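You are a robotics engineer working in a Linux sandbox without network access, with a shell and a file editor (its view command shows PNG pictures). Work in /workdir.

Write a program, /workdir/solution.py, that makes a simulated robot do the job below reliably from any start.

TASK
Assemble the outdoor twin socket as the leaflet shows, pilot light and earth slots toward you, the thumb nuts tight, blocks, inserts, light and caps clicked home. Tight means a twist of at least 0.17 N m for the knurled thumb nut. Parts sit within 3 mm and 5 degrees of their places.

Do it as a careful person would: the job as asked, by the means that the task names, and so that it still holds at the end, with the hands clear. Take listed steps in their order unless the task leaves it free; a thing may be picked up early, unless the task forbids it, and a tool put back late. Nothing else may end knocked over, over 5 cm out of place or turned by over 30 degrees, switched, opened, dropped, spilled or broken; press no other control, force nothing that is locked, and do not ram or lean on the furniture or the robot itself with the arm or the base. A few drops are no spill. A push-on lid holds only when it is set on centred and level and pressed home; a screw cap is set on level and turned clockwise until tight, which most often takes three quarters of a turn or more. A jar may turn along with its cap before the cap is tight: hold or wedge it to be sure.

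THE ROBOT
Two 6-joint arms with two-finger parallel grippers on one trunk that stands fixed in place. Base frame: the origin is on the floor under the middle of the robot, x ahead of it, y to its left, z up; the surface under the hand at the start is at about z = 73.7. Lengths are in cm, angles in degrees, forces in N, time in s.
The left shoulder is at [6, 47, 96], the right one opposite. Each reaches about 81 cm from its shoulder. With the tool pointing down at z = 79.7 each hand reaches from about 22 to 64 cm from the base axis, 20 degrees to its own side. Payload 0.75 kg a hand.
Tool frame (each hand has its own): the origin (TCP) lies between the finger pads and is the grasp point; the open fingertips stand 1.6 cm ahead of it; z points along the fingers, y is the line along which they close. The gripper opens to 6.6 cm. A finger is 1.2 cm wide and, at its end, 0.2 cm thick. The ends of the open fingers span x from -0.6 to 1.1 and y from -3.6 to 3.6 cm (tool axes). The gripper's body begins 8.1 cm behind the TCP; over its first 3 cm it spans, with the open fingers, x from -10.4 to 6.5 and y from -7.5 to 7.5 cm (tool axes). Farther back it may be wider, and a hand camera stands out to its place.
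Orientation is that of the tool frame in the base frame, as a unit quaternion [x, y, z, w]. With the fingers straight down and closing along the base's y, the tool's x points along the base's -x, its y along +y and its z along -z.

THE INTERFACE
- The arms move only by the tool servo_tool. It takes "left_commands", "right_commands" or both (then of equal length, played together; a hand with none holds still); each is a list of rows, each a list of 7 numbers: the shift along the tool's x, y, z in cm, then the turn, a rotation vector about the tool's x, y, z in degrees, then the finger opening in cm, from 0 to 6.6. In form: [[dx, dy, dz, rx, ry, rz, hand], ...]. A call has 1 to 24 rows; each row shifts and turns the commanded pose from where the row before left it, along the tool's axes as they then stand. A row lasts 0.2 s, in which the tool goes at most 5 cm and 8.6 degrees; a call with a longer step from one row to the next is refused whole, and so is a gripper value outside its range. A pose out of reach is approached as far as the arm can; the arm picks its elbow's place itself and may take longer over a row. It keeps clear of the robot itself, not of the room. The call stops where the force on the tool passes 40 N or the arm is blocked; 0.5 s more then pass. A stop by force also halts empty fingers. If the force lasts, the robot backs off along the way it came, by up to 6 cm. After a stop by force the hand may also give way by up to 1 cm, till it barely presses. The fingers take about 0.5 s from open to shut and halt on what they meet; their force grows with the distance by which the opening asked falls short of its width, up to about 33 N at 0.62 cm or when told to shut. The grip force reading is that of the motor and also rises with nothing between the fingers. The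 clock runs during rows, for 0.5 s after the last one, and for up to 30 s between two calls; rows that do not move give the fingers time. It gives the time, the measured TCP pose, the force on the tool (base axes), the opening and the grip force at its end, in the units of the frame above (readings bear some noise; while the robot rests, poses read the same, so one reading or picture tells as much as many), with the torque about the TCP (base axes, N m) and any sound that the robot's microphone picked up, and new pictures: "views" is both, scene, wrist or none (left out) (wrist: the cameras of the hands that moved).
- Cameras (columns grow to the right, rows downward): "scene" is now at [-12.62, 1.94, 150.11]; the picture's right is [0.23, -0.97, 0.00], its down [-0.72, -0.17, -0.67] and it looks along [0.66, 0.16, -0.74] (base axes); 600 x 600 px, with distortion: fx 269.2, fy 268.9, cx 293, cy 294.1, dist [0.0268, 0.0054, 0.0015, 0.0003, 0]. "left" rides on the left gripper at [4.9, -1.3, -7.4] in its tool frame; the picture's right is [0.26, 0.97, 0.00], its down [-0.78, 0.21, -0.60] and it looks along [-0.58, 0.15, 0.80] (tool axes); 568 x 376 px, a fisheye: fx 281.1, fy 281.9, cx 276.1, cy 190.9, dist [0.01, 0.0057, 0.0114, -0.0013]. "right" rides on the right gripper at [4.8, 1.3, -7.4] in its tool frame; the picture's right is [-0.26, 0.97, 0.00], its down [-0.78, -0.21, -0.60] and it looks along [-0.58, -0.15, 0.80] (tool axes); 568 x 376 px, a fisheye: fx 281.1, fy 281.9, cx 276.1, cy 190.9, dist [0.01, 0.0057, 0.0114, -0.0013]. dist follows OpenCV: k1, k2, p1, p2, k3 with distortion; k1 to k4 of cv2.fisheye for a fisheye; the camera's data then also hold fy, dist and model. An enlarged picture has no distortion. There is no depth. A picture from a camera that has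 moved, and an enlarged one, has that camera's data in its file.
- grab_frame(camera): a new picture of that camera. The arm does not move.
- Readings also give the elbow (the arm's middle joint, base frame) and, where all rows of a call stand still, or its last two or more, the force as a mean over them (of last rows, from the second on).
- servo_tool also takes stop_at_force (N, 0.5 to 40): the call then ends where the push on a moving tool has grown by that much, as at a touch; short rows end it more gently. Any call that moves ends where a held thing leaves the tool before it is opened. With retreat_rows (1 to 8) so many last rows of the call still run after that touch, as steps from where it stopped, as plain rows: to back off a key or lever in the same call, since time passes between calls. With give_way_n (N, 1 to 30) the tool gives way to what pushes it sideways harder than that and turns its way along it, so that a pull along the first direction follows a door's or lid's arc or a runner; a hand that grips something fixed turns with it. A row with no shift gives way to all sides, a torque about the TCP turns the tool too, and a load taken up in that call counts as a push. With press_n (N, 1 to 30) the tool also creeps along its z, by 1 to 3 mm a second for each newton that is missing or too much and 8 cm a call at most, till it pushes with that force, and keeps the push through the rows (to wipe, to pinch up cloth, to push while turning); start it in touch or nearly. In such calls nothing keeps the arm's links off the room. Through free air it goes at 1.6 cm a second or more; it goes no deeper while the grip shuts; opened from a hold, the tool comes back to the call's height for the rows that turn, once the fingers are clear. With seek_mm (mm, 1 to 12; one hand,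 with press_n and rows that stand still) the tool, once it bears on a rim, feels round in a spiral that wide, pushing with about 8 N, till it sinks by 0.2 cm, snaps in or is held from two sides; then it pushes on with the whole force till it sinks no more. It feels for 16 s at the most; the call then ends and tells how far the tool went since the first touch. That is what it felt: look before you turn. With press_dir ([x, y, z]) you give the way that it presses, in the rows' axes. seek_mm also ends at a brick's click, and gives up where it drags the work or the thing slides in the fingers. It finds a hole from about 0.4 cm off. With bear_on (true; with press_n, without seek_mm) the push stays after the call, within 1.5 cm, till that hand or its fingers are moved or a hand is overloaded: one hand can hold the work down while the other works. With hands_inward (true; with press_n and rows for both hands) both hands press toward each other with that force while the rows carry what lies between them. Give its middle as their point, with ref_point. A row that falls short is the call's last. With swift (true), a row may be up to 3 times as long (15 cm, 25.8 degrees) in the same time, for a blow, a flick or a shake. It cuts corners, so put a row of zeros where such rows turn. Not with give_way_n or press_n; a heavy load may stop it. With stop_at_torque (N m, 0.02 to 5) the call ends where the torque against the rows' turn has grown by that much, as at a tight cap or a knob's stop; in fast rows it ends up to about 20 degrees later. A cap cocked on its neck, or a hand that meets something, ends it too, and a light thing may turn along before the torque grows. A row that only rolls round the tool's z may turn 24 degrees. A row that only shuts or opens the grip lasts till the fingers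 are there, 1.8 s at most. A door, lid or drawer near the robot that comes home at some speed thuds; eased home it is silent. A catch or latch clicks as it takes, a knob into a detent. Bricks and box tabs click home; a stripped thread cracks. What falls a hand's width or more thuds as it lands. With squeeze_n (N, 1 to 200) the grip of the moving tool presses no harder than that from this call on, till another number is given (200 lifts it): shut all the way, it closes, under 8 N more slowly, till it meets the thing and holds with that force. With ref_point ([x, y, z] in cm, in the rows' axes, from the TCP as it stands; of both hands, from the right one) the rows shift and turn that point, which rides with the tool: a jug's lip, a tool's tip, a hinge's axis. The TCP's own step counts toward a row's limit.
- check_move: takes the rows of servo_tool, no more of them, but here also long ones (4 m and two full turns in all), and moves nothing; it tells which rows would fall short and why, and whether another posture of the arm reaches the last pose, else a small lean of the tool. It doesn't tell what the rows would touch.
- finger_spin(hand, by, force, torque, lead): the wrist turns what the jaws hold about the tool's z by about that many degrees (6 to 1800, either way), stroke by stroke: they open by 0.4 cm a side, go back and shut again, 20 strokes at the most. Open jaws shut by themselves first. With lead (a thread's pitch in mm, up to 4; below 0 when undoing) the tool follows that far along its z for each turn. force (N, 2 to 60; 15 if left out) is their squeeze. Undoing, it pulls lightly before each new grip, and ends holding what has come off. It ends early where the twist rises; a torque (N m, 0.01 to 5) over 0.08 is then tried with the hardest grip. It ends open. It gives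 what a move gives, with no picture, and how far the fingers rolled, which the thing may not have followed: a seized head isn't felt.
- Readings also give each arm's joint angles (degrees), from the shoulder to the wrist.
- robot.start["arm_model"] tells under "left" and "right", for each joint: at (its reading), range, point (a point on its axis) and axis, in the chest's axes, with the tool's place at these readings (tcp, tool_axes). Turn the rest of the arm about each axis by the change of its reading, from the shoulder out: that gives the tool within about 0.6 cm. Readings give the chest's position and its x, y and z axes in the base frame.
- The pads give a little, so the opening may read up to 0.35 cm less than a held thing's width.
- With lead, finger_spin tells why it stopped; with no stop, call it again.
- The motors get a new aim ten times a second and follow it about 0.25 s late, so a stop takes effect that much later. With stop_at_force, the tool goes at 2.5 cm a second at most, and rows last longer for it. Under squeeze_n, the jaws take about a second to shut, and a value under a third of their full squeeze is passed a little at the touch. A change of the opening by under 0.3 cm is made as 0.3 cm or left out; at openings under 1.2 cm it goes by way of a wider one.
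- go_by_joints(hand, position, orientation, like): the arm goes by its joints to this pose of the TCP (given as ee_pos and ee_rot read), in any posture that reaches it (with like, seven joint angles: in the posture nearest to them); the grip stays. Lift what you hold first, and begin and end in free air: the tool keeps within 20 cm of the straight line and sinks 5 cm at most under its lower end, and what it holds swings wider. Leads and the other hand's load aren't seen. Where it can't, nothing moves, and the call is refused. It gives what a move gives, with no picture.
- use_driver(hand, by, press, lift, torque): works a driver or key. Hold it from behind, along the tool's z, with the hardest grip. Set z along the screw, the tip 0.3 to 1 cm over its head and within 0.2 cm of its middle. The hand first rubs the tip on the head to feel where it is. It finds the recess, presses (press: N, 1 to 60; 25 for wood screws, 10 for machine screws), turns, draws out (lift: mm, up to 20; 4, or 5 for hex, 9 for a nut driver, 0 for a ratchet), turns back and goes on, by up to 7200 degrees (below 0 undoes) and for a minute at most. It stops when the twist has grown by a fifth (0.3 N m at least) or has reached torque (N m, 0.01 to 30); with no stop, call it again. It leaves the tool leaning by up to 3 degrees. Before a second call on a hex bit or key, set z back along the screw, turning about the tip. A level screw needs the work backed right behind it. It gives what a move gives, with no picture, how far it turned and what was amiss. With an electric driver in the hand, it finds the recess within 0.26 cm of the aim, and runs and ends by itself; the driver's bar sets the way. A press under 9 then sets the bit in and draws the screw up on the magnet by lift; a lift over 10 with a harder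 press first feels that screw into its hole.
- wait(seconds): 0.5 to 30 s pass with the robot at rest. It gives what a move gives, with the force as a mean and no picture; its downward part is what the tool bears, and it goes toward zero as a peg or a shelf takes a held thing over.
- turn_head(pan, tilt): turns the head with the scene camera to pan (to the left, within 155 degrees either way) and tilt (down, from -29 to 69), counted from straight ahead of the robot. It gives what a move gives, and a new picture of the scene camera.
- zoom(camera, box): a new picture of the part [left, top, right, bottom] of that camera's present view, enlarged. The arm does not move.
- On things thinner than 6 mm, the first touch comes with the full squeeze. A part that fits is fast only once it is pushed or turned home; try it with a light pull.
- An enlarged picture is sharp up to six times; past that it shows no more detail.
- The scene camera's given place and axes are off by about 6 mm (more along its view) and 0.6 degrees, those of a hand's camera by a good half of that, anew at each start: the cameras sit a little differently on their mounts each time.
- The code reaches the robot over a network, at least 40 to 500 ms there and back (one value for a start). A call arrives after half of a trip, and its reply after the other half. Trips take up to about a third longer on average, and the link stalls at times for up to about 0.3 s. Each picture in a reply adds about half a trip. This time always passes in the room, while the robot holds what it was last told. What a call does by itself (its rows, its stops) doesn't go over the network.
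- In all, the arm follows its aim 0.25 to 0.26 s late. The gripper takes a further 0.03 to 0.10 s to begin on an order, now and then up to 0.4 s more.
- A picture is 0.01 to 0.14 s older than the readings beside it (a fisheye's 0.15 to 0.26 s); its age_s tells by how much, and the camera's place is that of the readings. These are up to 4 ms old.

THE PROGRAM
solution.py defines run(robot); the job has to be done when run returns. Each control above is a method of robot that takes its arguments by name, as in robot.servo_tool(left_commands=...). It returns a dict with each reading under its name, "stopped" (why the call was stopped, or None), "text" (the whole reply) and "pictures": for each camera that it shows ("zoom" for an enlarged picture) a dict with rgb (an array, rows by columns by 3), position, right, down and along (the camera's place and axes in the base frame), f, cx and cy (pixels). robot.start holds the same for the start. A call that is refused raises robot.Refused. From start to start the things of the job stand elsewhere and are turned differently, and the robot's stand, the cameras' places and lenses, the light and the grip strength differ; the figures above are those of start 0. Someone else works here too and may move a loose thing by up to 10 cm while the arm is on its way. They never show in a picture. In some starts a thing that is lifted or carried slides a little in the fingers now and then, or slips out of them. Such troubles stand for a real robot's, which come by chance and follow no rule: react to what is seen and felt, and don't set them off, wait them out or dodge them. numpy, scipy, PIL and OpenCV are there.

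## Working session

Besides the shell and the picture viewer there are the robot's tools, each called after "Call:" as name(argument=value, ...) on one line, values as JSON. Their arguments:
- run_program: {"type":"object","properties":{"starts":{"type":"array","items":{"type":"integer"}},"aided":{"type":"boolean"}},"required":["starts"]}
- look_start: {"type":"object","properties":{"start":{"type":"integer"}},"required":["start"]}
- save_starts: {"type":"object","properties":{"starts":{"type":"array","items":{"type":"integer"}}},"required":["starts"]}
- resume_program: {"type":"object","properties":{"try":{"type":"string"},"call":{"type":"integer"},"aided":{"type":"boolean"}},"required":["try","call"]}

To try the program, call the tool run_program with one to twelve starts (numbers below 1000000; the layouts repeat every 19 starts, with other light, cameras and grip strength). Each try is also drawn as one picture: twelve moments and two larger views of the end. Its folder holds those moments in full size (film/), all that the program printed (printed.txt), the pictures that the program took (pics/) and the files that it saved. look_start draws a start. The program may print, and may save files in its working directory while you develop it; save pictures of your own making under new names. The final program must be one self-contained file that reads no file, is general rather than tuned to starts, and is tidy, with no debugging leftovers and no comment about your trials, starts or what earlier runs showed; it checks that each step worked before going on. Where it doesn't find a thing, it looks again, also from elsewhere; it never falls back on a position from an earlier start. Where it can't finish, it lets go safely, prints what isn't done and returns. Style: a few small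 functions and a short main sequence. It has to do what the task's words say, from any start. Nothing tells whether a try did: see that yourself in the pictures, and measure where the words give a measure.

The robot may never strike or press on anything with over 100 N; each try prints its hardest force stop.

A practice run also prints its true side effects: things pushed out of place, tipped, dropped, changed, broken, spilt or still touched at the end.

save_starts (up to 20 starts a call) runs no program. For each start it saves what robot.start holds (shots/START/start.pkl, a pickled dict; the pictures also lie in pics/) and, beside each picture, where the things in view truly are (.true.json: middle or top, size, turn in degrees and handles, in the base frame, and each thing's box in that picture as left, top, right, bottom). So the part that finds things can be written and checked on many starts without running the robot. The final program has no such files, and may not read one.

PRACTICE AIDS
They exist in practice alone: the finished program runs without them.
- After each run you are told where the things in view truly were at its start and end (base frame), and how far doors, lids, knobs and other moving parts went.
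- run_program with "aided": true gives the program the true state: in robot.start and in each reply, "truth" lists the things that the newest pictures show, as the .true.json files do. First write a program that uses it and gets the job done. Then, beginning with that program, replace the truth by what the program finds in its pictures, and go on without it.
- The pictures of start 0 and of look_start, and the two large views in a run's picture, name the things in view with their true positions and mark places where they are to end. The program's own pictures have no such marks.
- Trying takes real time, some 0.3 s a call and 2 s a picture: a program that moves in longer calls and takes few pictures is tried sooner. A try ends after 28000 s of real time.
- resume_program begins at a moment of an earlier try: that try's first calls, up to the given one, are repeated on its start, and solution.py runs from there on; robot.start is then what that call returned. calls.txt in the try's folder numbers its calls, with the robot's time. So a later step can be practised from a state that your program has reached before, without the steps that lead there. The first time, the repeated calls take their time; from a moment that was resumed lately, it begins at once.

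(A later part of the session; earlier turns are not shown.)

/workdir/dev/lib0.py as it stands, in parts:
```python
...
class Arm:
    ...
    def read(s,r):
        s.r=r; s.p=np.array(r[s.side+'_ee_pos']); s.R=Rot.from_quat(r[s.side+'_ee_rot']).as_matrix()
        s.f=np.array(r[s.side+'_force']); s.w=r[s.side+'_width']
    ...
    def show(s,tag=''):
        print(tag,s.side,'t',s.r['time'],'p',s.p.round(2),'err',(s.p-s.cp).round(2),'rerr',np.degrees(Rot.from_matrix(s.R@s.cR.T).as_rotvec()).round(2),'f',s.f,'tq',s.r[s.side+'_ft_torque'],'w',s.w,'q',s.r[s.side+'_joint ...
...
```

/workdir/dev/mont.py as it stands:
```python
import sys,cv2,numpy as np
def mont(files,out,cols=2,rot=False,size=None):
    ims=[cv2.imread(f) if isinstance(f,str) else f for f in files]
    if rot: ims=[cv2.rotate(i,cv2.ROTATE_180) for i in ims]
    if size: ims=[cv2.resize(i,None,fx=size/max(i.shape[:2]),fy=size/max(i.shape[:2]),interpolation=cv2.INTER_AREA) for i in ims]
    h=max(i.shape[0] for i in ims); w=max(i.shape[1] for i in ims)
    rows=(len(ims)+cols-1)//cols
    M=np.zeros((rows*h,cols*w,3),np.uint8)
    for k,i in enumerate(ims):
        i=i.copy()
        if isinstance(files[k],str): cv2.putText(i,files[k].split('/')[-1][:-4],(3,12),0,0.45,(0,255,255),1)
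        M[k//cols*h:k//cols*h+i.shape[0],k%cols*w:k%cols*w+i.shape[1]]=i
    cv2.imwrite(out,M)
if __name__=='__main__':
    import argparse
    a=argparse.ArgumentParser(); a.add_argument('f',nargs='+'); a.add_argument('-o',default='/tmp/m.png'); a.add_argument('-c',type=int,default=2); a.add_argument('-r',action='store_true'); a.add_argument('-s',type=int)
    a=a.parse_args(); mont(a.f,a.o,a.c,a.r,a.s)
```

Call:
run_program(starts=[12,13,15,17], aided=true)

```text
start 12: the program ran to its end; ended at 316 s after 125 calls; force stops 0; side effects: none; picture: runs/007_start12/film.png
truly, at the start (base frame, cm): orange gasket middle [36.4, 27.6, 76.9], turned -88.0 degrees; blue socket panel middle [51.4, 28.1, 77.6], turned -88.0 degrees; grey cable grommet middle [62.8, -5.9, 76.5], turned 111.0 degrees; grey cable grommet middle [52.7, -9.7, 76.9], turned -25.0 degrees; red terminal block middle [34.6, -30.3, 76.2], turned 101.0 degrees; blue terminal block middle [31.4, -13.3, 76.2], turned 101.0 degrees; green terminal block middle [34.6, -13.5, 76.6], turned -88.0 degrees; knurled thumb nut middle [59.3, 8.4, 76.1], turned -74.0 degrees; knurled thumb nut middle [43.6, -11.2, 76.1], turned 171.0 degrees; knurled thumb nut middle [46.3, -22.9, 76.1], turned 156.0 degrees; knurled thumb nut middle [44.4, -30.1, 76.1], turned 22.0 degrees; cream socket insert middle [58.1, 1.0, 77.1], turned 56.0 degrees; grey weather cap middle [57.6, -21.3, 76.7], turned 141.0 degrees; cream socket insert middle [64.2, -31.3, 76.1], turned 176.0 degrees; grey weather cap middle [34.4, 9.8, 76.7], turned -137.0 degrees; red pilot light middle [40.1, -22.4, 76.2], turned -112.0 degrees
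truly, at the end (base frame, cm): orange gasket middle [36.4, 27.6, 76.9], turned -88.0 degrees; blue socket panel middle [51.4, 28.1, 77.6], turned -88.0 degrees; grey cable grommet middle [62.8, -5.9, 76.5], turned 111.0 degrees; grey cable grommet middle [52.7, -9.7, 76.9], turned -25.0 degrees; red terminal block middle [34.6, -30.3, 76.2], turned 101.0 degrees; blue terminal block middle [31.4, -13.3, 76.2], turned 101.0 degrees; green terminal block middle [34.6, -13.5, 76.6], turned -88.0 degrees; knurled thumb nut middle [59.3, 8.4, 76.1], turned -74.0 degrees; knurled thumb nut middle [43.6, -11.2, 76.1], turned 171.0 degrees; knurled thumb nut middle [46.3, -22.9, 76.1], turned 156.0 degrees; knurled thumb nut middle [44.4, -30.1, 76.1], turned 22.0 degrees; cream socket insert middle [58.1, 1.0, 77.1], turned 56.0 degrees; grey weather cap middle [57.6, -21.3, 76.7], turned 141.0 degrees; cream socket insert middle [64.2, -31.3, 76.1], turned 176.0 degrees; grey weather cap middle [34.4, 9.8, 76.7], turned -137.0 degrees; red pilot light middle [40.1, -22.4, 76.2], turned -112.0 degrees

start 13: the program ran to its end; ended at 323 s after 126 calls; force stops 0; side effects: none; picture: runs/007_start13/film.png
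truly, at the start (base frame, cm): orange gasket middle [38.0, 24.6, 77.1], turned -86.0 degrees; blue socket panel middle [53.0, 25.6, 77.8], turned -86.0 degrees; grey cable grommet middle [49.4, -14.9, 77.1], turned 155.0 degrees; grey cable grommet middle [43.7, -12.9, 77.1], turned 111.0 degrees; red terminal block middle [35.4, -23.5, 76.4], turned -63.0 degrees; blue terminal block middle [37.6, -33.3, 76.4], turned 117.0 degrees; green terminal block middle [37.1, -19.2, 76.4], turned -108.0 degrees; knurled thumb nut middle [52.7, -41.3, 75.3], turned 121.0 degrees; knurled thumb nut middle [60.5, 5.0, 76.3], turned -80.0 degrees; knurled thumb nut middle [46.9, -33.6, 76.3], turned 123.0 degrees; knurled thumb nut middle [51.7, -27.9, 76.3], turned -89.0 degrees; cream socket insert middle [62.6, -1.1, 77.3], turned -40.0 degrees; grey weather cap middle [62.8, -28.1, 76.9], turned -86.0 degrees; cream socket insert middle [62.8, -15.4, 77.3], turned -101.0 degrees; grey weather cap middle [37.8, -4.4, 76.9], turned 48.0 degrees; red pilot light middle [44.2, -25.7, 76.4], turned 172.0 degrees
truly, at the end (base frame, cm): orange gasket middle [38.0, 24.6, 77.1], turned -86.0 degrees; blue socket panel middle [53.0, 25.6, 77.8], turned -86.0 degrees; grey cable grommet middle [49.4, -14.9, 77.1], turned 155.0 degrees; grey cable grommet middle [43.7, -12.9, 77.1], turned 111.0 degrees; red terminal block middle [35.4, -23.5, 76.4], turned -63.0 degrees; blue terminal block middle [37.6, -33.3, 76.4], turned 117.0 degrees; green terminal block middle [37.1, -19.2, 76.4], turned -108.0 degrees; knurled thumb nut middle [52.7, -41.3, 75.3], turned 121.0 degrees; knurled thumb nut middle [60.5, 5.0, 76.3], turned -80.0 degrees; knurled thumb nut middle [46.9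, -33.6, 76.3], turned 123.0 degrees; knurled thumb nut middle [51.7, -27.9, 76.3], turned -89.0 degrees; cream socket insert middle [62.6, -1.1, 77.3], turned -40.0 degrees; grey weather cap middle [62.8, -28.1, 76.9], turned -86.0 degrees; cream socket insert middle [62.8, -15.4, 77.3], turned -101.0 degrees; grey weather cap middle [37.8, -4.4, 76.9], turned 48.0 degrees; red pilot light middle [44.2, -25.7, 76.4], turned 172.0 degrees

start 15: the program ran to its end; ended at 372 s after 124 calls; force stops 0; side effects: none; picture: runs/007_start15/film.png
truly, at the start (base frame, cm): orange gasket middle [42.3, 25.1, 76.9], turned -97.0 degrees; blue socket panel middle [57.2, 23.3, 77.7], turned -97.0 degrees; grey cable grommet middle [41.5, -20.7, 77.0], turned -61.0 degrees; grey cable grommet middle [62.5, -18.9, 76.0], turned -161.0 degrees; red terminal block middle [28.0, -30.7, 76.3], turned 50.0 degrees; blue terminal block middle [32.3, -21.2, 76.3], turned -147.0 degrees; green terminal block middle [29.1, -15.7, 76.3], turned 39.0 degrees; knurled thumb nut middle [29.9, -9.9, 76.1], turned 139.0 degrees; knurled thumb nut middle [57.6, -9.5, 76.1], turned -62.0 degrees; knurled thumb nut middle [36.2, -33.2, 76.1], turned 124.0 degrees; knurled thumb nut middle [45.7, -30.7, 76.1], turned -97.0 degrees; cream socket insert middle [41.7, -37.4, 76.6], turned -115.0 degrees; grey weather cap middle [54.1, -32.2, 76.8], turned -97.0 degrees; cream socket insert middle [54.2, -20.9, 77.2], turned 127.0 degrees; grey weather cap middle [37.8, 2.9, 76.8], turned 65.0 degrees; red pilot light middle [42.2, -30.5, 76.3], turned 44.0 degrees
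truly, at the end (base frame, cm): orange gasket middle [42.3, 25.1, 76.9], turned -97.0 degrees; blue socket panel middle [57.2, 23.3, 77.7], turned -97.0 degrees; grey cable grommet middle [41.5, -20.7, 77.0], turned -61.0 degrees; grey cable grommet middle [62.5, -18.9, 76.0], turned -161.0 degrees; red terminal block middle [28.0, -30.7, 76.3], turned 50.0 degrees; blue terminal block middle [32.3, -21.2, 76.3], turned -147.0 degrees; green terminal block middle [29.1, -15.7, 76.3], turned 39.0 degrees; knurled thumb nut middle [29.9, -9.9, 76.1], turned 139.0 degrees; knurled thumb nut middle [57.6, -9.5, 76.1], turned -62.0 degrees; knurled thumb nut middle [36.2, -33.2, 76.1], turned 124.0 degrees; knurled thumb nut middle [45.7, -30.7, 76.1], turned -97.0 degrees; cream socket insert middle [41.7, -37.4, 76.6], turned -115.0 degrees; grey weather cap middle [54.1, -32.2, 76.8], turned -97.0 degrees; cream socket insert middle [54.2, -20.9, 77.2], turned 127.0 degrees; grey weather cap middle [37.8, 2.9, 76.8], turned 65.0 degrees; red pilot light middle [42.2, -30.5, 76.3], turned 44.0 degrees

start 17: the program ran to its end; ended at 349 s after 129 calls; force stops 0; side effects: none; picture: runs/007_start17/film.png
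truly, at the start (base frame, cm): orange gasket middle [36.6, 24.9, 77.1], turned -87.0 degrees; blue socket panel middle [51.5, 25.7, 77.9], turned -87.0 degrees; grey cable grommet middle [31.5, -11.0, 77.2], turned 42.0 degrees; grey cable grommet middle [55.8, -13.3, 77.2], turned -147.0 degrees; red terminal block middle [33.1, -21.6, 76.5], turned -27.0 degrees; blue terminal block middle [36.5, -31.1, 76.5], turned 59.0 degrees; green terminal block middle [35.3, -16.3, 76.9], turned -87.0 degrees; knurled thumb nut middle [68.2, -22.6, 75.3], turned 90.0 degrees; knurled thumb nut middle [38.8, -37.8, 75.3], turned -79.0 degrees; knurled thumb nut middle [47.4, -31.9, 76.3], turned 41.0 degrees; knurled thumb nut middle [43.9, -23.8, 76.3], turned -103.0 degrees; cream socket insert middle [58.4, 4.6, 77.4], turned -96.0 degrees; grey weather cap middle [63.1, -32.2, 76.7], turned -173.0 degrees; cream socket insert middle [51.0, -38.8, 76.4], turned -49.0 degrees; grey weather cap middle [31.6, -4.9, 77.0], turned 91.0 degrees; red pilot light middle [43.2, -32.0, 76.5], turned 69.0 degrees
truly, at the end (base frame, cm): orange gasket middle [36.6, 24.9, 77.1], turned -87.0 degrees; blue socket panel middle [51.5, 25.7, 77.9], turned -87.0 degrees; grey cable grommet middle [31.5, -11.0, 77.2], turned 42.0 degrees; grey cable grommet middle [55.8, -13.3, 77.2], turned -147.0 degrees; red terminal block middle [33.1, -21.6, 76.5], turned -27.0 degrees; blue terminal block middle [36.5, -31.1, 76.5], turned 59.0 degrees; green terminal block middle [35.3, -16.3, 76.9], turned -87.0 degrees; knurled thumb nut middle [68.2, -22.6, 75.3], turned 90.0 degrees; knurled thumb nut middle [38.8, -37.8, 75.3], turned -79.0 degrees; knurled thumb nut middle [47.4,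 -31.9, 76.3], turned 41.0 degrees; knurled thumb nut middle [43.9, -23.8, 76.3], turned -103.0 degrees; cream socket insert middle [58.4, 4.6, 77.4], turned -96.0 degrees; grey weather cap middle [63.1, -32.2, 76.7], turned -173.0 degrees; cream socket insert middle [51.0, -38.8, 76.4], turned -49.0 degrees; grey weather cap middle [31.6, -4.9, 77.0], turned 91.0 degrees; red pilot light middle [43.2, -32.0, 76.5], turned 69.0 degrees
```

```bash
cd /workdir/runs/007_start12/pics; python3 /workdir/dev/mont.py $(ls *zoom.png | tail -n +5 | awk 'NR%2==1' | head -20) -c 5 -s 290
```

```text
(no output)
```

View /tmp/m.png

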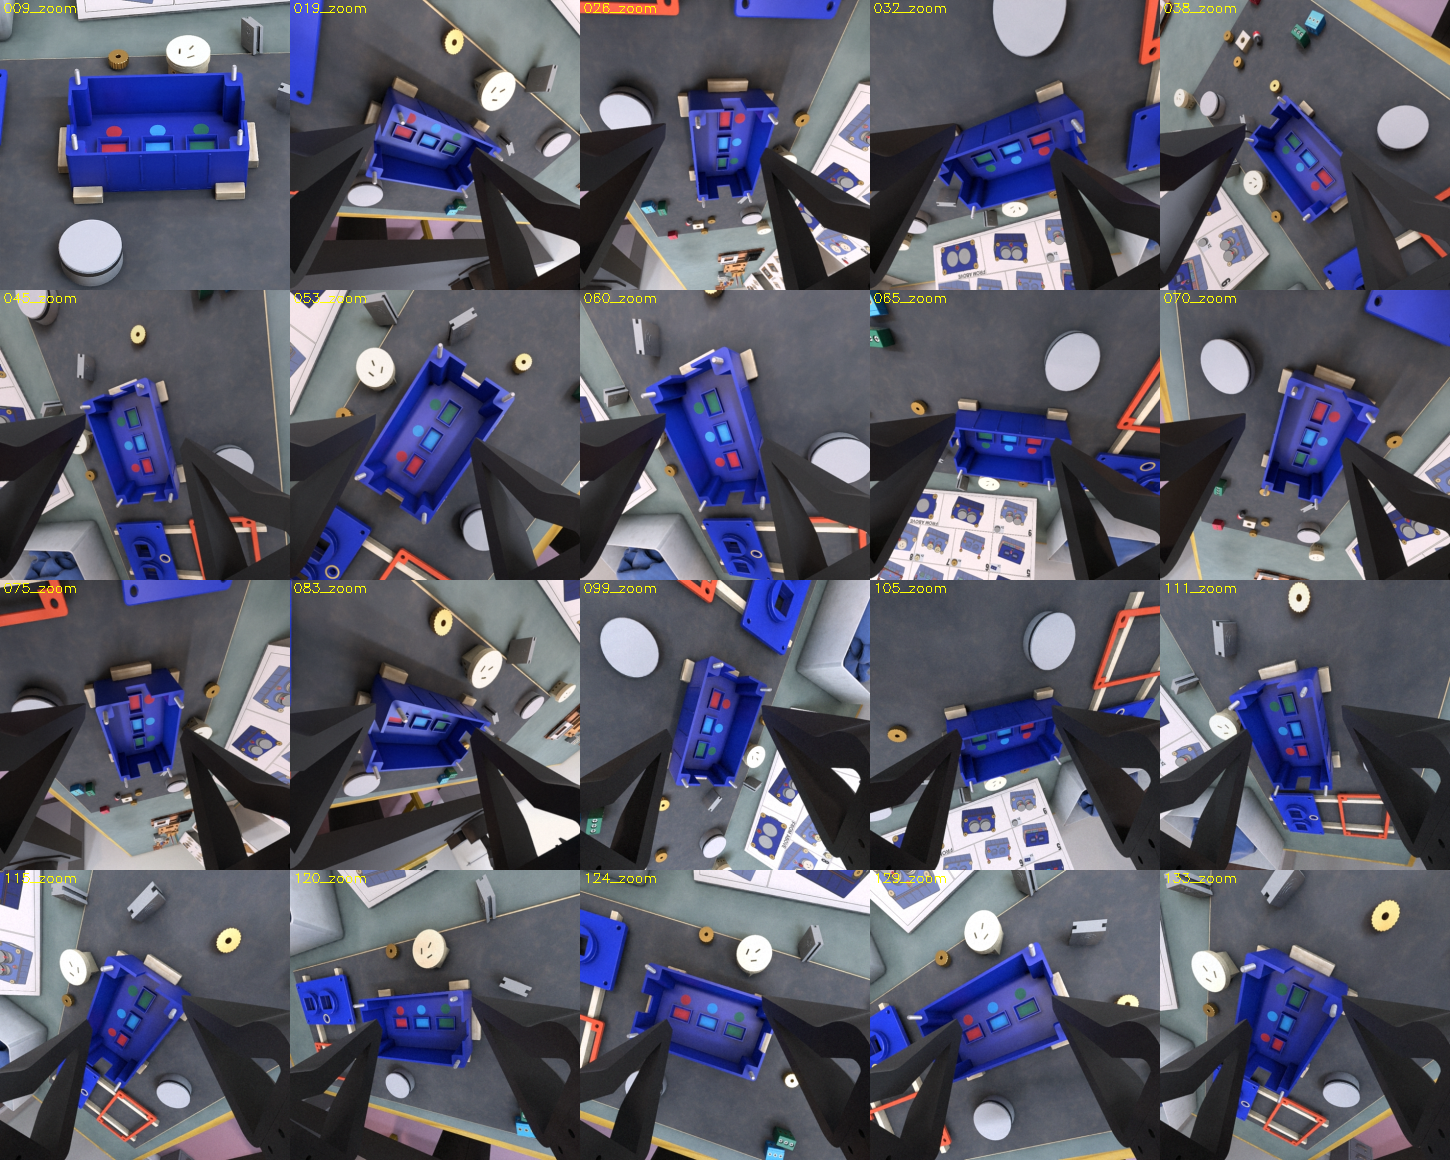

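```bash
cd /workdir/runs/007_start12/pics; python3 - <<'E'
import cv2,numpy as np,sys
sys.path.insert(0,'/workdir/dev')
from mont import mont
g=lambda i:(255*(i/255.)**.6).astype('u1')
a=cv2.resize(cv2.imread('053_zoom.png')[90:470,100:480],(720,720),interpolation=cv2.INTER_CUBIC)
b=cv2.resize(cv2.imread('009_zoom.png')[40:460,115:535],(720,720),interpolation=cv2.INTER_CUBIC)
mont([g(a),g(b)],'/tmp/m.png')
E
```

```text
(no output)
```

View /tmp/m.png

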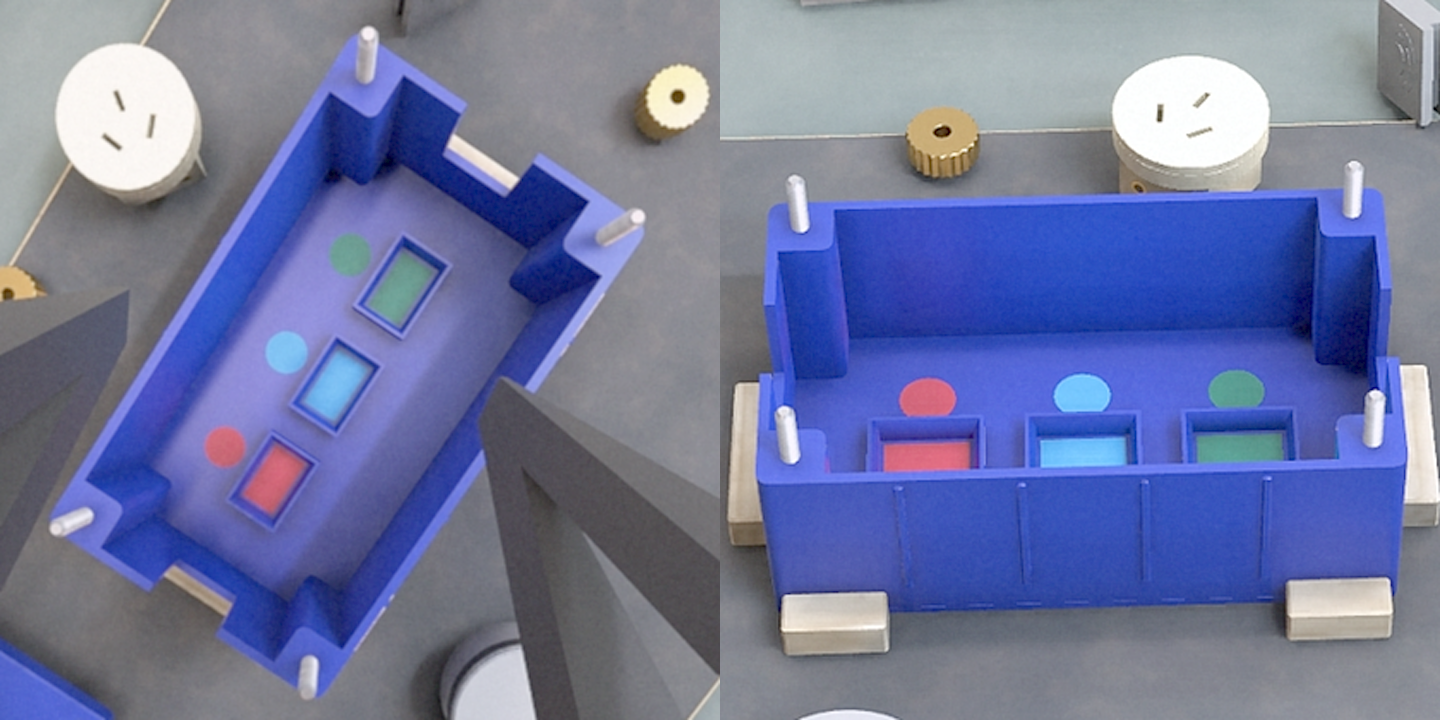

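```bash
cd /workdir/runs; stat -c '%n %y' 007_start*/{solution.py,survey.pkl,box.pkl} 006_start{0,1,2,3,4,5,6,11}/survey.pkl | cut -c1-50
```

```text
007_start12/solution.py 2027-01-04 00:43:37.833427
007_start13/solution.py 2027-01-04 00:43:37.966061
007_start15/solution.py 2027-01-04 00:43:38.146450
007_start17/solution.py 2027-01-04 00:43:37.471424
007_start12/survey.pkl 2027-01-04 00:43:51.9953801
007_start13/survey.pkl 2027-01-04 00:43:51.4284639
007_start15/survey.pkl 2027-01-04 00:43:54.3164640
007_start17/survey.pkl 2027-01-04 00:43:52.0461247
007_start12/box.pkl 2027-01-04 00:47:58.036474348 
007_start13/box.pkl 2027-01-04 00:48:05.400474659 
007_start15/box.pkl 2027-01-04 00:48:36.356475965 
007_start17/box.pkl 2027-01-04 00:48:19.164475240 
006_start0/survey.pkl 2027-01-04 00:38:00.30731850
006_start1/survey.pkl 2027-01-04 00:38:15.10844976
006_start2/survey.pkl 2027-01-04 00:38:13.46844969
006_start3/survey.pkl 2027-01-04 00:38:15.87244979
006_start4/survey.pkl 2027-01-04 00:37:59.65941088
006_start5/survey.pkl 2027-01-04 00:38:28.46845032
006_start6/survey.pkl 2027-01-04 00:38:00.39932398
006_start11/survey.pkl 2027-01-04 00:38:13.2143679
```

```bash
mkdir -p /workdir/src; cd /workdir; cat > src/a_geom.py <<'E'
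import itertools
import os

os.environ.setdefault('OPENBLAS_NUM_THREADS', '1')

import cv2
import numpy as np
from scipy.spatial import ConvexHull
from scipy.spatial.transform import Rotation

cv2.setNumThreads(1)
norm, inv = np.linalg.norm, np.linalg.inv
X, Y, Z = np.eye(3)
SIGNS = (1, -1)


# ---------------------------------------------------------------- poses (4 x 4, cm)

def shift(*p):
    pose = np.eye(4)
    pose[:3, 3] = np.ravel(p)
    return pose


def twist(v):
    """Pose(s) from a shift in cm and a rotation vector in degrees."""
    v = np.array(v, float)
    pose = np.zeros(v.shape[:-1] + (4, 4))
    pose[..., :3, :3] = Rotation.from_rotvec(v[..., 3:], degrees=True).as_matrix()
    pose[..., :3, 3], pose[..., 3, 3] = v[..., :3], 1
    return pose


def untwist(pose):
    return np.concatenate([pose[..., :3, 3], Rotation.from_matrix(pose[..., :3, :3]).as_rotvec(degrees=True)], -1)


def turn(axis, degrees):
    return twist(np.multiply.outer(degrees, np.r_[0, 0, 0, axis]))


def carry(pose, points):
    return np.asarray(points) @ np.swapaxes(pose[..., :3, :3], -1, -2) + pose[..., None, :3, 3]


def unit(v):
    return v / (norm(v, axis=-1, keepdims=True) + 1e-12)


def angle(a, b):
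    return np.degrees(np.arccos(np.clip(np.sum(unit(a) * unit(b), -1), -1, 1)))


def adjoint(pose):
    """Maps a small twist of the frame `pose` to the same motion of its parent frame."""
    rot = pose[:3, :3]
    return np.block([[rot, np.radians(np.cross(pose[:3, 3], rot.T).T)], [0 * rot, rot]])


def doubt(sigmas, pose=np.eye(4)):
    """Covariance of a twist that has these deviations in the frame `pose`."""
    root = adjoint(pose) * sigmas
    return root @ root.T


def ring(radius, z=0., centre=(0, 0), n=24):
    a = (np.arange(n) + .5) * 2 * np.pi / n
    return np.c_[centre[0] + radius * np.cos(a), centre[1] + radius * np.sin(a), np.full(n, z)]


def rect(half_x, half_y, z=0., centre=(0, 0)):
    return np.array([[centre[0] + a * half_x, centre[1] + b * half_y, z] for a, b in ((1, 1), (-1, 1), (-1, -1), (1, -1))])


# ---------------------------------------------------------------- shapes

class Shape:
    """Convex solids and the edges that a camera can see on them.

    An edge sample is a point, a tangent and a radius; with a radius it stands for a cylinder's outline."""

    def __init__(self, step):
        self.step, self.solids, self.corners = step, [], []
        self.edges = np.zeros((0, 7))

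    def line(self, a, b, radius=0.):
        a, b = np.array(a, float), np.array(b, float)
        n = int(norm(b - a) / self.step + .987)
        points = a + np.outer((np.arange(n) + .5) / n, b - a)
        self.edges = np.r_[self.edges, np.c_[points, np.tile([*unit(b - a), radius], (n, 1))]]

    def loop(self, points):
        for a, b in zip(points, np.roll(points, 1, 0)):
            self.line(a, b)

    def circle(self, radius, z, centre=(0, 0), pose=np.eye(4)):
        points = ring(radius, z, centre, max(8, int(6.283 * radius / self.step)))
        along = unit(np.cross(Z, points - [*centre, z])) @ pose[:3, :3].T
        self.edges = np.r_[self.edges, np.c_[carry(pose, points), along, np.zeros(len(points))]]

    def hull(self, *points):
        points = np.vstack(points)
        self.corners.append(points)
        self.solids.append(np.unique(ConvexHull(points).equations.round(5) + 0., axis=0))

    def brick(self, xs, ys, zs, edges=True):
        corners = np.array(list(itertools.product(xs, ys, zs)), float)
        self.hull(corners)
        for a, b in itertools.combinations(corners, 2):
            if edges and np.count_nonzero(a - b) == 1:
                self.line(a, b)

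    def drum(self, radius, low, high, centre=(0, 0), rims=(0, 1)):
        self.hull(ring(radius, low, centre), ring(radius, high, centre))
        for rim in rims:
            self.circle(radius, (low, high)[rim], centre)
        for sign in SIGNS:
            self.line([*centre, low], [*centre, high], sign * radius)

    def distance(self, points):
        """How far the points lie outside the shape at least; below zero inside it."""
        return np.min([(points @ planes[:, :3].T + planes[:, 3]).max(-1) for planes in self.solids], 0)

    def fuse(self):
        """Drops the edges where solids meet flush."""
        along = self.edges[:, None, 3:6]
        across = unit(np.cross(along, np.where(abs(along[..., 2:]) > .9, X, Z)))
        around = ring(.04, n=8)
        probes = self.edges[:, None, :3] + across * around[:, :1] + np.cross(along, across) * around[:, 1:2]
        self.edges = self.edges[((self.distance(probes) < 0).sum(1) % 4 > 0) | (self.edges[:, 6] != 0)]

    def outline(self, eye):
        """Edge points and tangents for an eye at this place."""
        points, along, radius = self.edges[:, :3], self.edges[:, 3:6], self.edges[:, 6:]
        side = np.cross(along, eye - points)
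        lean = np.clip(abs(radius) / (norm(side, axis=1, keepdims=True) + 1e-9), 0, 1)
        side = unit(side)
        return points + radius * np.sqrt(1 - lean ** 2) * side + abs(radius) * lean * np.cross(side, along), along

    def hides(self, eye, points, grow=-.012):
        """Which of the points this shape covers, seen from the eye."""
        hidden = np.zeros(len(points), bool)
        for planes in self.solids:
            outside = points @ planes[:, :3].T + planes[:, 3] - grow
            rate = (eye - points) @ planes[:, :3].T + 1e-12
            cut = -outside / rate
            hidden |= np.where(rate < 0, cut, 0).max(1).clip(0) < np.where(rate > 0, cut, 1).min(1).clip(None, 1)
        return hidden
E
cat > src/c_view.py <<'E'


# ---------------------------------------------------------------- seeing

class View:
    """An enlarged (pinhole) picture with its camera's pose, and the fitting of shapes to it."""

    def __init__(self, picture, pose, covers=()):
        self.rgb, self.pose, self.covers = picture['rgb'], pose, list(covers)
        self.f, self.centre = picture['f'], np.array([picture['cx'], picture['cy']]) - .5
        self.size = np.array(self.rgb.shape[1::-1])
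        self.tone = cv2.GaussianBlur(np.sqrt(self.rgb.astype(np.float32) + 12) * 18, (0, 0), .9)
        self.maps = {}

    def pixels(self, points):
        """Where points that are given in the camera's frame show."""
        return points[..., :2] / np.maximum(points[..., 2:], .1) * self.f + self.centre

    def project(self, points):
        return self.pixels(carry(inv(self.pose), points))

    def on_plane(self, pixels, height):
        pixels = np.atleast_2d(pixels)
        rays = np.c_[(pixels - self.centre) / self.f, np.ones(len(pixels))] @ self.pose[:3, :3].T
        return self.pose[:3, 3] + rays * (height - self.pose[2, 3]) / rays[:, 2:]

    def shows(self, points):
        """Which points of the base frame are in the picture and not covered by something else."""
        pixels = self.project(points)
        shown = ((pixels > 4) & (pixels < self.size - 5)).all(1)
        for shape, pose, grow in self.covers:
            back = inv(pose)
            shown[shown] = ~shape.hides((back @ self.pose)[:3, 3], carry(back, points[shown]), grow)
        return shown

    def visible(self, shape, pose):
        eye = (inv(pose) @ self.pose)[:3, 3]
        points, along = shape.outline(eye)
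        keep = norm(np.cross(along, unit(points - eye)), axis=1) > .25
        keep[keep] = ~shape.hides(eye, points[keep])
        keep[keep] = self.shows(carry(pose, points[keep]))
        return points[keep], along[keep], keep

    def trace(self, pose, points, along):
        """Pixels and normals of edge samples, and how far each moves along its normal with a twist of the shape."""
        seen = inv(self.pose) @ pose
        pixels = self.pixels(carry(seen, points))
        normals = unit(self.pixels(carry(seen, points + .01 * along)) - pixels) @ [[0, 1], [-1, 0]]
        moved = self.pixels(carry(seen @ NUDGES, points)) - pixels
        return pixels, normals, (moved * normals).sum(-1).T / NUDGE

    def edge_map(self, blur):
        """For eight directions, how much of an edge lies near each pixel."""
        if 0 not in self.maps:
            gx, gy = (cv2.Sobel(self.tone, cv2.CV_32F, *order, scale=.125) for order in ((1, 0), (0, 1)))
            cos, sin = (cv2.GaussianBlur(m.sum(2), (0, 0), 1) for m in (gx * gx - gy * gy, 2 * gx * gy))
            power = np.hypot(cos, sin) + 1e-6
            gain = 1 / (power + 3.) * (.6 + .4 * power / (power + 150.))
            self.maps[0] = [(gain * (2 * (cos * np.cos(a) + sin * np.sin(a)) - power)).clip(0).astype(np.float32)
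                            for a in np.arange(8) * np.pi / 4]
        if blur not in self.maps:
            reach = np.ones((2 * int(blur / 2) + 1,) * 2, np.uint8)
            self.maps[blur] = np.array([cv2.convertScaleAbs(cv2.GaussianBlur(cv2.dilate(m, reach), (0, 0), blur / 2), alpha=255)
                                        for m in self.maps[0]])
        return self.maps[blur]

    def support(self, pixels, normals, blur):
        """Mean edge strength (0 to 1) under these samples."""
        bins = np.round(np.arctan2(normals[..., 1], normals[..., 0]) * 8 / np.pi).astype(int) % 8
        spots = np.clip(pixels + .5, 0, self.size - 1).astype(int)
        return self.edge_map(blur)[bins, spots[..., 1], spots[..., 0]].mean(-1) / 255

    def search(self, shape, guess, cov, tries=1500):
        """Draws poses round the guess and narrows down on those whose edges lie on the picture's."""
        points, along, _ = self.visible(shape, guess)
        if len(points) < 12:
            return []
        pick = np.linspace(0, len(points) - 1, min(len(points), 160)).astype(int)
        points = points[pick]
        _, normals, slope = self.trace(guess, points, along[pick])
        root = np.linalg.cholesky(cov)
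        _, gain, axes = np.linalg.svd(slope @ root / np.sqrt(len(points)), full_matrices=False)
        root = root @ axes.T
        draws, width = np.zeros((1, 6)), 1.2
        for blur in (12, 12, 6, 6, 3, 3):
            fresh = draws[RNG.integers(len(draws), size=tries)] + width * RNG.normal(size=(tries, 6))
            draws = np.r_[draws, fresh]
            poses = guess @ twist(draws @ root.T)
            score = self.support(self.pixels(carry(inv(self.pose) @ poses, points)), normals, blur)
            best = np.argsort(.002 * (draws ** 2).sum(1) - score)[:tries // 60]
            draws, poses, width = draws[best], poses[best], np.minimum(.35 * blur / (gain + 1e-9), .6)
        return [poses[0], poses[np.argmax(norm((draws - draws[0]) * gain, axis=1))]]

    def offsets(self, pixels, normals, reach):
        """Distance from each sample to the likeliest edge along its normal, and that edge's contrast."""
        steps = np.arange(-2 * reach - 3, 2 * reach + 4) / 2
        spots = pixels[:, None] + normals[:, None] * steps[:, None]
        aside = 1.5 * normals[:, None] @ [[0, 1], [-1, 0]]
        left, mid, right = (cv2.remap(self.tone, (spots + k * aside).astype(np.float32), None, cv2.INTER_CUBIC,
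                                      borderMode=cv2.BORDER_REPLICATE) for k in (-1, 0, 1))
        profile = (left + mid + right) / 3
        rise = norm(profile[:, 2:] - profile[:, :-2], axis=2)
        before, peak, after = rise[:, :-2], rise[:, 1:-1], rise[:, 2:]
        contrast = (peak - norm(right - left, axis=2)[:, 2:-2] / 2).clip(0) * (peak >= before) * (peak >= after)
        best = np.arange(len(pixels)), np.argmax(contrast / (contrast + 8) * np.exp(-(steps[2:-2] / reach) ** 2), 1)
        fine = .25 * (after[best] - before[best]) / np.maximum(2 * peak[best] - before[best] - after[best], 1e-6)
        return steps[2:-2][best[1]] + fine.clip(-.5, .5), contrast[best]

    def refine(self, shape, pose, guess, cov):
        """Least squares on the edges, held to the guess by its covariance."""
        prior = inv(cov)
        for k, reach in enumerate((6, 5, 4, 3, 3, 2, 2)):
            if k in (0, 3):
                points, along, _ = self.visible(shape, pose)
            if len(points) < 12:
                return Fit(guess, 0 * prior, 0., 0., 0)
            pixels, normals, slope = self.trace(pose, points, along)
            miss, contrast = self.offsets(pixels, normals, reach)
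            clear, step = contrast ** 2 / (contrast ** 2 + 2.), np.zeros(6)
            for scale in (reach, reach / 2, reach / 4):
                weight = clear ** 3 / (1 + ((miss - slope @ step) / scale) ** 2) ** 2
                info = slope.T @ (slope * weight[:, None]) / (.3 + .01 * weight.sum())
                pull = slope.T @ (weight * miss) / (.3 + .01 * weight.sum())
                step = np.linalg.solve(info + prior, pull + prior @ untwist(inv(pose) @ guess))
            pose = pose @ twist(step)
        match = np.mean(clear * np.exp(-((miss - slope @ step) / 1.5) ** 2))
        away = untwist(inv(pose) @ guess)
        return Fit(pose, info, match, match - .002 * away @ prior @ away, len(points))

    def locate(self, shape, guess, cov, tries=1500):
        starts = [guess] + self.search(shape, guess, cov, tries)
        return max((self.refine(shape, start, guess, cov) for start in starts), key=lambda fit: fit.score)


Fit = __import__('collections').namedtuple('Fit', 'pose info match score count')
NUDGE = 1e-3
NUDGES = twist(NUDGE * np.eye(6))
RNG = np.random.default_rng(0)
E
cat > dev/tools.py <<'E'
import pickle,sys,time,glob
sys.path.insert(0,'/workdir/dev')
from mont import mont
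np.set_printoptions(precision=3,suppress=True,linewidth=170)
def cam_pose(c):
    T=shift(c['position']); T[:3,:3]=Rotation.from_matrix(np.array([c['right'],c['down'],c['along']]).T).as_matrix(); return T
def draw(v,items,scale=1,gamma=.7,crop=None):
    im=(255*(v.rgb[...,::-1]/255.)**gamma).astype('u1'); o=np.zeros(2)
    pts=[v.project(carry(p,v.visible(s,p)[0])) for s,p in items]
    if crop:
        a=np.vstack(pts); c=(a.min(0)+a.max(0))/2; h=np.ptp(a,axis=0).max()*.58; o=c-h; scale=crop/(2*h)
        im=cv2.warpAffine(im,np.array([[scale,0,-o[0]*scale],[0,scale,-o[1]*scale]]),(crop,crop),flags=cv2.INTER_CUBIC)
    else: im=cv2.warpAffine(im,np.array([[scale,0,0],[0,scale,0.]]),tuple((v.size*scale).astype(int)),flags=cv2.INTER_CUBIC)
    for k,a in enumerate(pts):
        for u in a: cv2.circle(im,tuple(((u-o)*scale*16).astype(int)),12,[(0,255,0),(255,0,255),(0,255,255)][k%3],-1,cv2.LINE_AA,4)
    return im
def fit_dims(make,par,obs,fixed=(),iters=6,reach0=5,cov=None,sig=.3):
    """obs: list of [view,pose]; joint fit of dims and poses"""
    names=[k for k in par if k not in fixed]; par=dict(par)
    for it in range(iters):
        reach=max(2,reach0-it); S=make(**par); Ss=[make(**{**par,k:par[k]+1e-4}) for k in names]
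        H=np.eye(len(names))/sig**2; g=np.zeros(len(names)); keep=[]; res=[]
        for o in obs:
            v,T=o[:2]; P,A,m=v.visible(S,T); px,n,J=v.trace(T,P,A); eye=(inv(T)@v.pose)[:3,3]
            D=np.array([((v.project(carry(T,s.outline(eye)[0][m]))-px)*n).sum(1)/1e-4 if len(s.edges)==len(S.edges) else 0*px[:,0] for s in Ss]).T
            e,c=v.offsets(px,n,reach); w=(c**2/(c**2+2))**3/(1+(e/(reach/2))**2)**2
            Hp=inv(J.T@(J*w[:,None])+inv(doubt([1,1,1,3,3,3]) if cov is None else cov)); B=D.T@(J*w[:,None]); gp=J.T@(w*e)
            H+=D.T@(D*w[:,None])-B@Hp@B.T; g+=D.T@(w*e)-B@Hp@gp; keep.append((Hp,B,gp)); res.append(np.sqrt((w*e*e).sum()/w.sum()))
        d=np.linalg.solve(H,g)
        for o,(Hp,B,gp) in zip(obs,keep): o[1]=o[1]@twist(Hp@(gp-B.T@d))
        for k,x in zip(names,d): par[k]+=x
    sd=np.sqrt(np.diag(inv(H)))
    print('rms',np.mean(res).round(3),', '.join('%s=%.3f%s'%(k,par[k],'?' if s>.02 else '') for k,s in zip(names,sd)))
    return par
E
cat > dev/env.py <<'E'
import glob
for _f in sorted(glob.glob('/workdir/src/*.py'))+['/workdir/dev/tools.py']:
    exec(compile(open(_f).read(),_f,'exec'))
E
cat > /tmp/b1.py <<'E'
exec(open('/workdir/dev/env.py').read())
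def make(hx,hy,h,wall,post,sx,sy,sr,st,sw,sz,fl,cx,cy,ox,oy,rim,px,py,dx,dr):
    s=Shape(.45)
    s.brick((-hx,hx),(-hy,hy),(0,fl))
    for a in SIGNS:
        s.brick((a*hx,a*(hx-wall)),(-hy,hy),(fl,h))
        s.brick((-sw,sw),(a*hy,a*(hy-wall)),(fl,sz))
        for b in SIGNS:
            s.brick((a*sw,a*(hx-wall)),(b*hy,b*(hy-wall)),(fl,h))
            s.brick((a*(hx-post),a*(hx-wall)),(b*(hy-post),b*(hy-wall)),(fl,h))
    s.fuse()
    e=s.edges; s.edges=e[(e[:,2]>h-.01)|((abs(e[:,0])<sw+.1)&(e[:,2]>sz-.1))]
    for a,b in itertools.product(SIGNS,SIGNS): s.drum(sr,h,st,(a*sx,b*sy))
    for k in (-1,0,1):
        c=(cx,k*cy)
        s.loop(rect(ox,oy,rim,c)); s.loop(rect(px,py,fl+.02,c)); s.circle(dr,fl+.02,(dx,k*cy))
        for a in SIGNS:
            s.brick((cx+a*ox,cx+a*(ox-.2)),(k*cy-oy,k*cy+oy),(fl,rim),False)
            s.brick((cx-ox,cx+ox),(k*cy+a*oy,k*cy+a*(oy-.2)),(fl,rim),False)
    return s
par=dict(hx=5,hy=8.5,h=5.5,wall=.3,post=1.8,sx=4.2,sy=7.7,sr=.25,st=7.5,sw=1.3,sz=2.8,fl=.3,cx=0.,cy=4.4,ox=1.15,oy=1.65,rim=1.1,px=.7,py=1.2,dx=2.2,dr=.8)
if __name__=='__main__':
    d=pickle.load(open('runs/007_start12/box.pkl','rb')); sv=pickle.load(open('runs/007_start12/survey.pkl','rb'))
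    T=shift(d['B'])@turn(Z,d['a']); S=make(**par); ims=[]
    for c in [sv[-1]['pictures']['zoom']]+[d['views'][k]['pic'] for k in (11,17,35)]:
        v=View(c,cam_pose(c)); t=time.time()
        f=v.locate(S,T,doubt([1,1,.7,3,3,3])); print(time.time()-t,f.match,f.count,untwist(inv(T)@f.pose))
        ims.append(draw(v,[(S,f.pose)],crop=640))
    mont(ims,'/tmp/m.png')
E
python3 /tmp/b1.py
```

```text
0.24929022789001465 0.6712329410425706 470 [ 1.622 -1.055  0.429  0.112 -0.611  0.253]
0.19005393981933594 0.7337216546048304 561 [ 0.092 -0.185 -0.34   0.952 -0.438  1.259]
0.15793919563293457 0.7014628636186113 530 [ 0.837  0.683 -0.386  3.01  -1.126  2.49 ]
0.171830415725708 0.6518456978015735 521 [ 0.09   0.864 -0.419  0.005 -1.177 -0.31 ]
```

View /tmp/m.png

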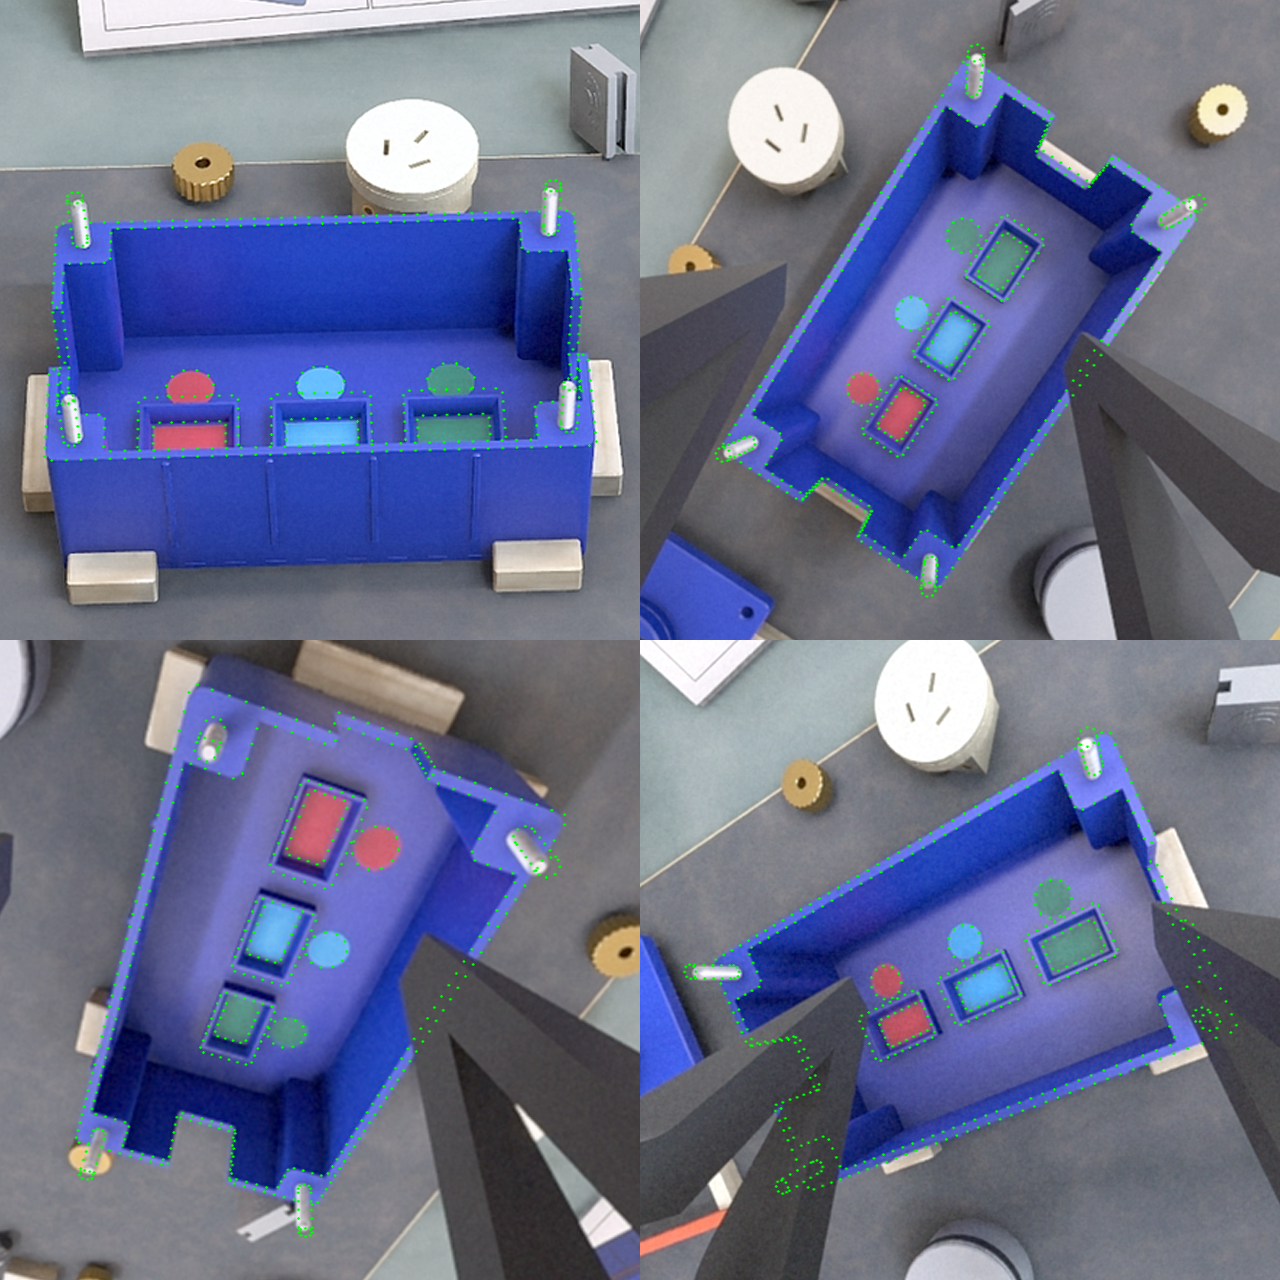

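```bash
cd /workdir; cat > /tmp/b2.py <<'E'
__name__='x'; exec(open('/tmp/b1.py').read())
par.update(st=7.2,sr=.22,cy=4.35)
S=make(**par); obs=[]
for s in (12,13,15,17):
    d=pickle.load(open(f'runs/007_start{s}/box.pkl','rb')); T=shift(d['B'])@turn(Z,d['a'])
    ms=[]
    for k,w in enumerate(d['views']):
        v=View(w['pic'],cam_pose(w['pic']))
        f=max((v.locate(S,T,doubt([1,1,.7,3,3,3])) for _ in range(2)),key=lambda f:f.score); v.maps={}
        ms.append(f.match); obs.append([v,f.pose,s,k,T,w,f.match])
    print(s,np.array(ms).round(2))
good=[o for o in obs if o[6]>.5]
for i in range(2): par=fit_dims(make,par,good,fixed=('hy',),iters=5,reach0=4)
S=make(**par); out=[]
for o in obs:
    v=o[0]; C=doubt([2,2,2,6,6,6]); f=v.refine(S,o[1],o[1],C)
    if f.match<.6: f=max([f]+[v.locate(S,o[4],doubt([1,1,.7,3,3,3]),3000) for _ in range(3)],key=lambda f:f.match); v.maps={}; f=v.refine(S,f.pose,f.pose,C)
    w=o[5]; out.append(dict(s=o[2],k=o[3],side=w['side'],cam=v.pose,seen=inv(v.pose)@f.pose,info=f.info,match=f.match,T=o[4],r=w['r'],cmd=w['cmd']))
pickle.dump(out,open('dev/boxfits.pkl','wb'))
for s in (12,13,15,17):
    for side in ('left','right'):
        e=np.array([untwist(inv(o['T'])@o['cam']@o['seen']) for o in out if o['s']==s and o['side']==side]); print(s,side,e.mean(0),e.std(0),min(o['match'] for o in out if o['s']==s and o['side']==side))
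print(np.sqrt(np.diag(inv(out[5]['info']))))
E
time python3 /tmp/b2.py
```

```text
12 [0.67 0.63 0.65 0.69 0.72 0.64 0.61 0.71 0.7  0.78 0.73 0.76 0.76 0.73 0.66 0.61 0.65 0.71 0.69 0.68 0.67 0.65 0.78 0.76 0.57 0.58 0.67 0.72 0.7  0.64 0.67 0.67 0.69
 0.71 0.69 0.67 0.66 0.62 0.61 0.71 0.61 0.62 0.7  0.73]
13 [0.7  0.64 0.71 0.75 0.73 0.65 0.64 0.74 0.73 0.77 0.78 0.77 0.78 0.78 0.68 0.62 0.61 0.76 0.71 0.74 0.74 0.72 0.75 0.73 0.73 0.59 0.61 0.64 0.69 0.71 0.75 0.67 0.74
 0.72 0.69 0.68 0.69 0.69 0.57 0.66 0.67 0.64 0.64 0.76]
15 [0.67 0.65 0.72 0.72 0.78 0.61 0.76 0.68 0.79 0.74 0.79 0.76 0.79 0.79 0.76 0.7  0.63 0.62 0.76 0.75 0.79 0.7  0.74 0.64 0.56 0.52 0.65 0.61 0.68 0.73 0.67 0.66 0.69
 0.71 0.63 0.66 0.66 0.7  0.71 0.61 0.63 0.62 0.53 0.61]
17 [0.73 0.68 0.62 0.64 0.68 0.73 0.57 0.63 0.7  0.66 0.76 0.75 0.78 0.63 0.6  0.61 0.63 0.69 0.68 0.62 0.67 0.66 0.75 0.74 0.7  0.66 0.63 0.68 0.71 0.7  0.71 0.66 0.73
 0.67 0.67 0.68 0.75 0.73 0.75 0.59 0.65 0.63 0.7  0.7 ]
rms 0.294 hx=5.007, h=5.528?, wall=0.325, post=1.824, sx=4.109, sy=7.601, sr=0.224, st=7.280?, sw=1.242, sz=2.719?, fl=0.146?, cx=-0.002, cy=4.393, ox=1.156, oy=1.661, rim=0.850?, px=0.769, py=1.264, dx=2.291, dr=0.793
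rms 0.286 hx=5.006, h=5.534?, wall=0.325, post=1.824, sx=4.095, sy=7.591, sr=0.240, st=7.258?, sw=1.241, sz=2.720?, fl=0.144?, cx=-0.003, cy=4.394, ox=1.152, oy=1.660, rim=0.844?, px=0.773, py=1.267, dx=2.292, dr=0.793
12 left [ 0.406  0.303 -0.4    1.933 -0.819  1.8  ] [0.519 0.275 0.391 0.829 1.07  0.532] 0.6365988117240703
12 right [ 0.428  0.629 -0.389 -0.097 -0.828 -0.359] [0.369 0.352 0.206 0.392 0.387 0.218] 0.6110331759316645
13 left [-0.195  0.728 -0.02   1.091  1.177 -2.023] [0.238 0.381 0.217 0.881 0.503 0.373] 0.6765947444309656
13 right [ 0.118 -1.15   0.155 -4.399 -0.362  3.719] [0.728 0.758 0.484 0.731 0.865 0.925] 0.650356168020297
15 left [-0.253  0.373 -0.626 -1.443  2.98   0.887] [0.179 0.528 0.546 0.713 0.442 0.388] 0.6694338458429365
15 right [ 0.301 -0.559 -0.41  -0.805  1.461 -1.288] [0.296 0.283 0.084 0.256 0.417 0.416] 0.5878573366027572
17 left [ 0.419 -0.543  0.437 -1.003 -0.969  2.78 ] [0.208 0.325 0.212 0.901 0.697 0.423] 0.6421193184912181
17 right [ 0.141  0.038  0.272 -1.057 -1.613  2.34 ] [0.203 0.27  0.179 0.4   0.394 0.24 ] 0.6707862588012249
[0.031 0.014 0.032 0.247 0.16  0.174]
real	1m26.629s
user	1m23.952s
sys	0m2.240s
```

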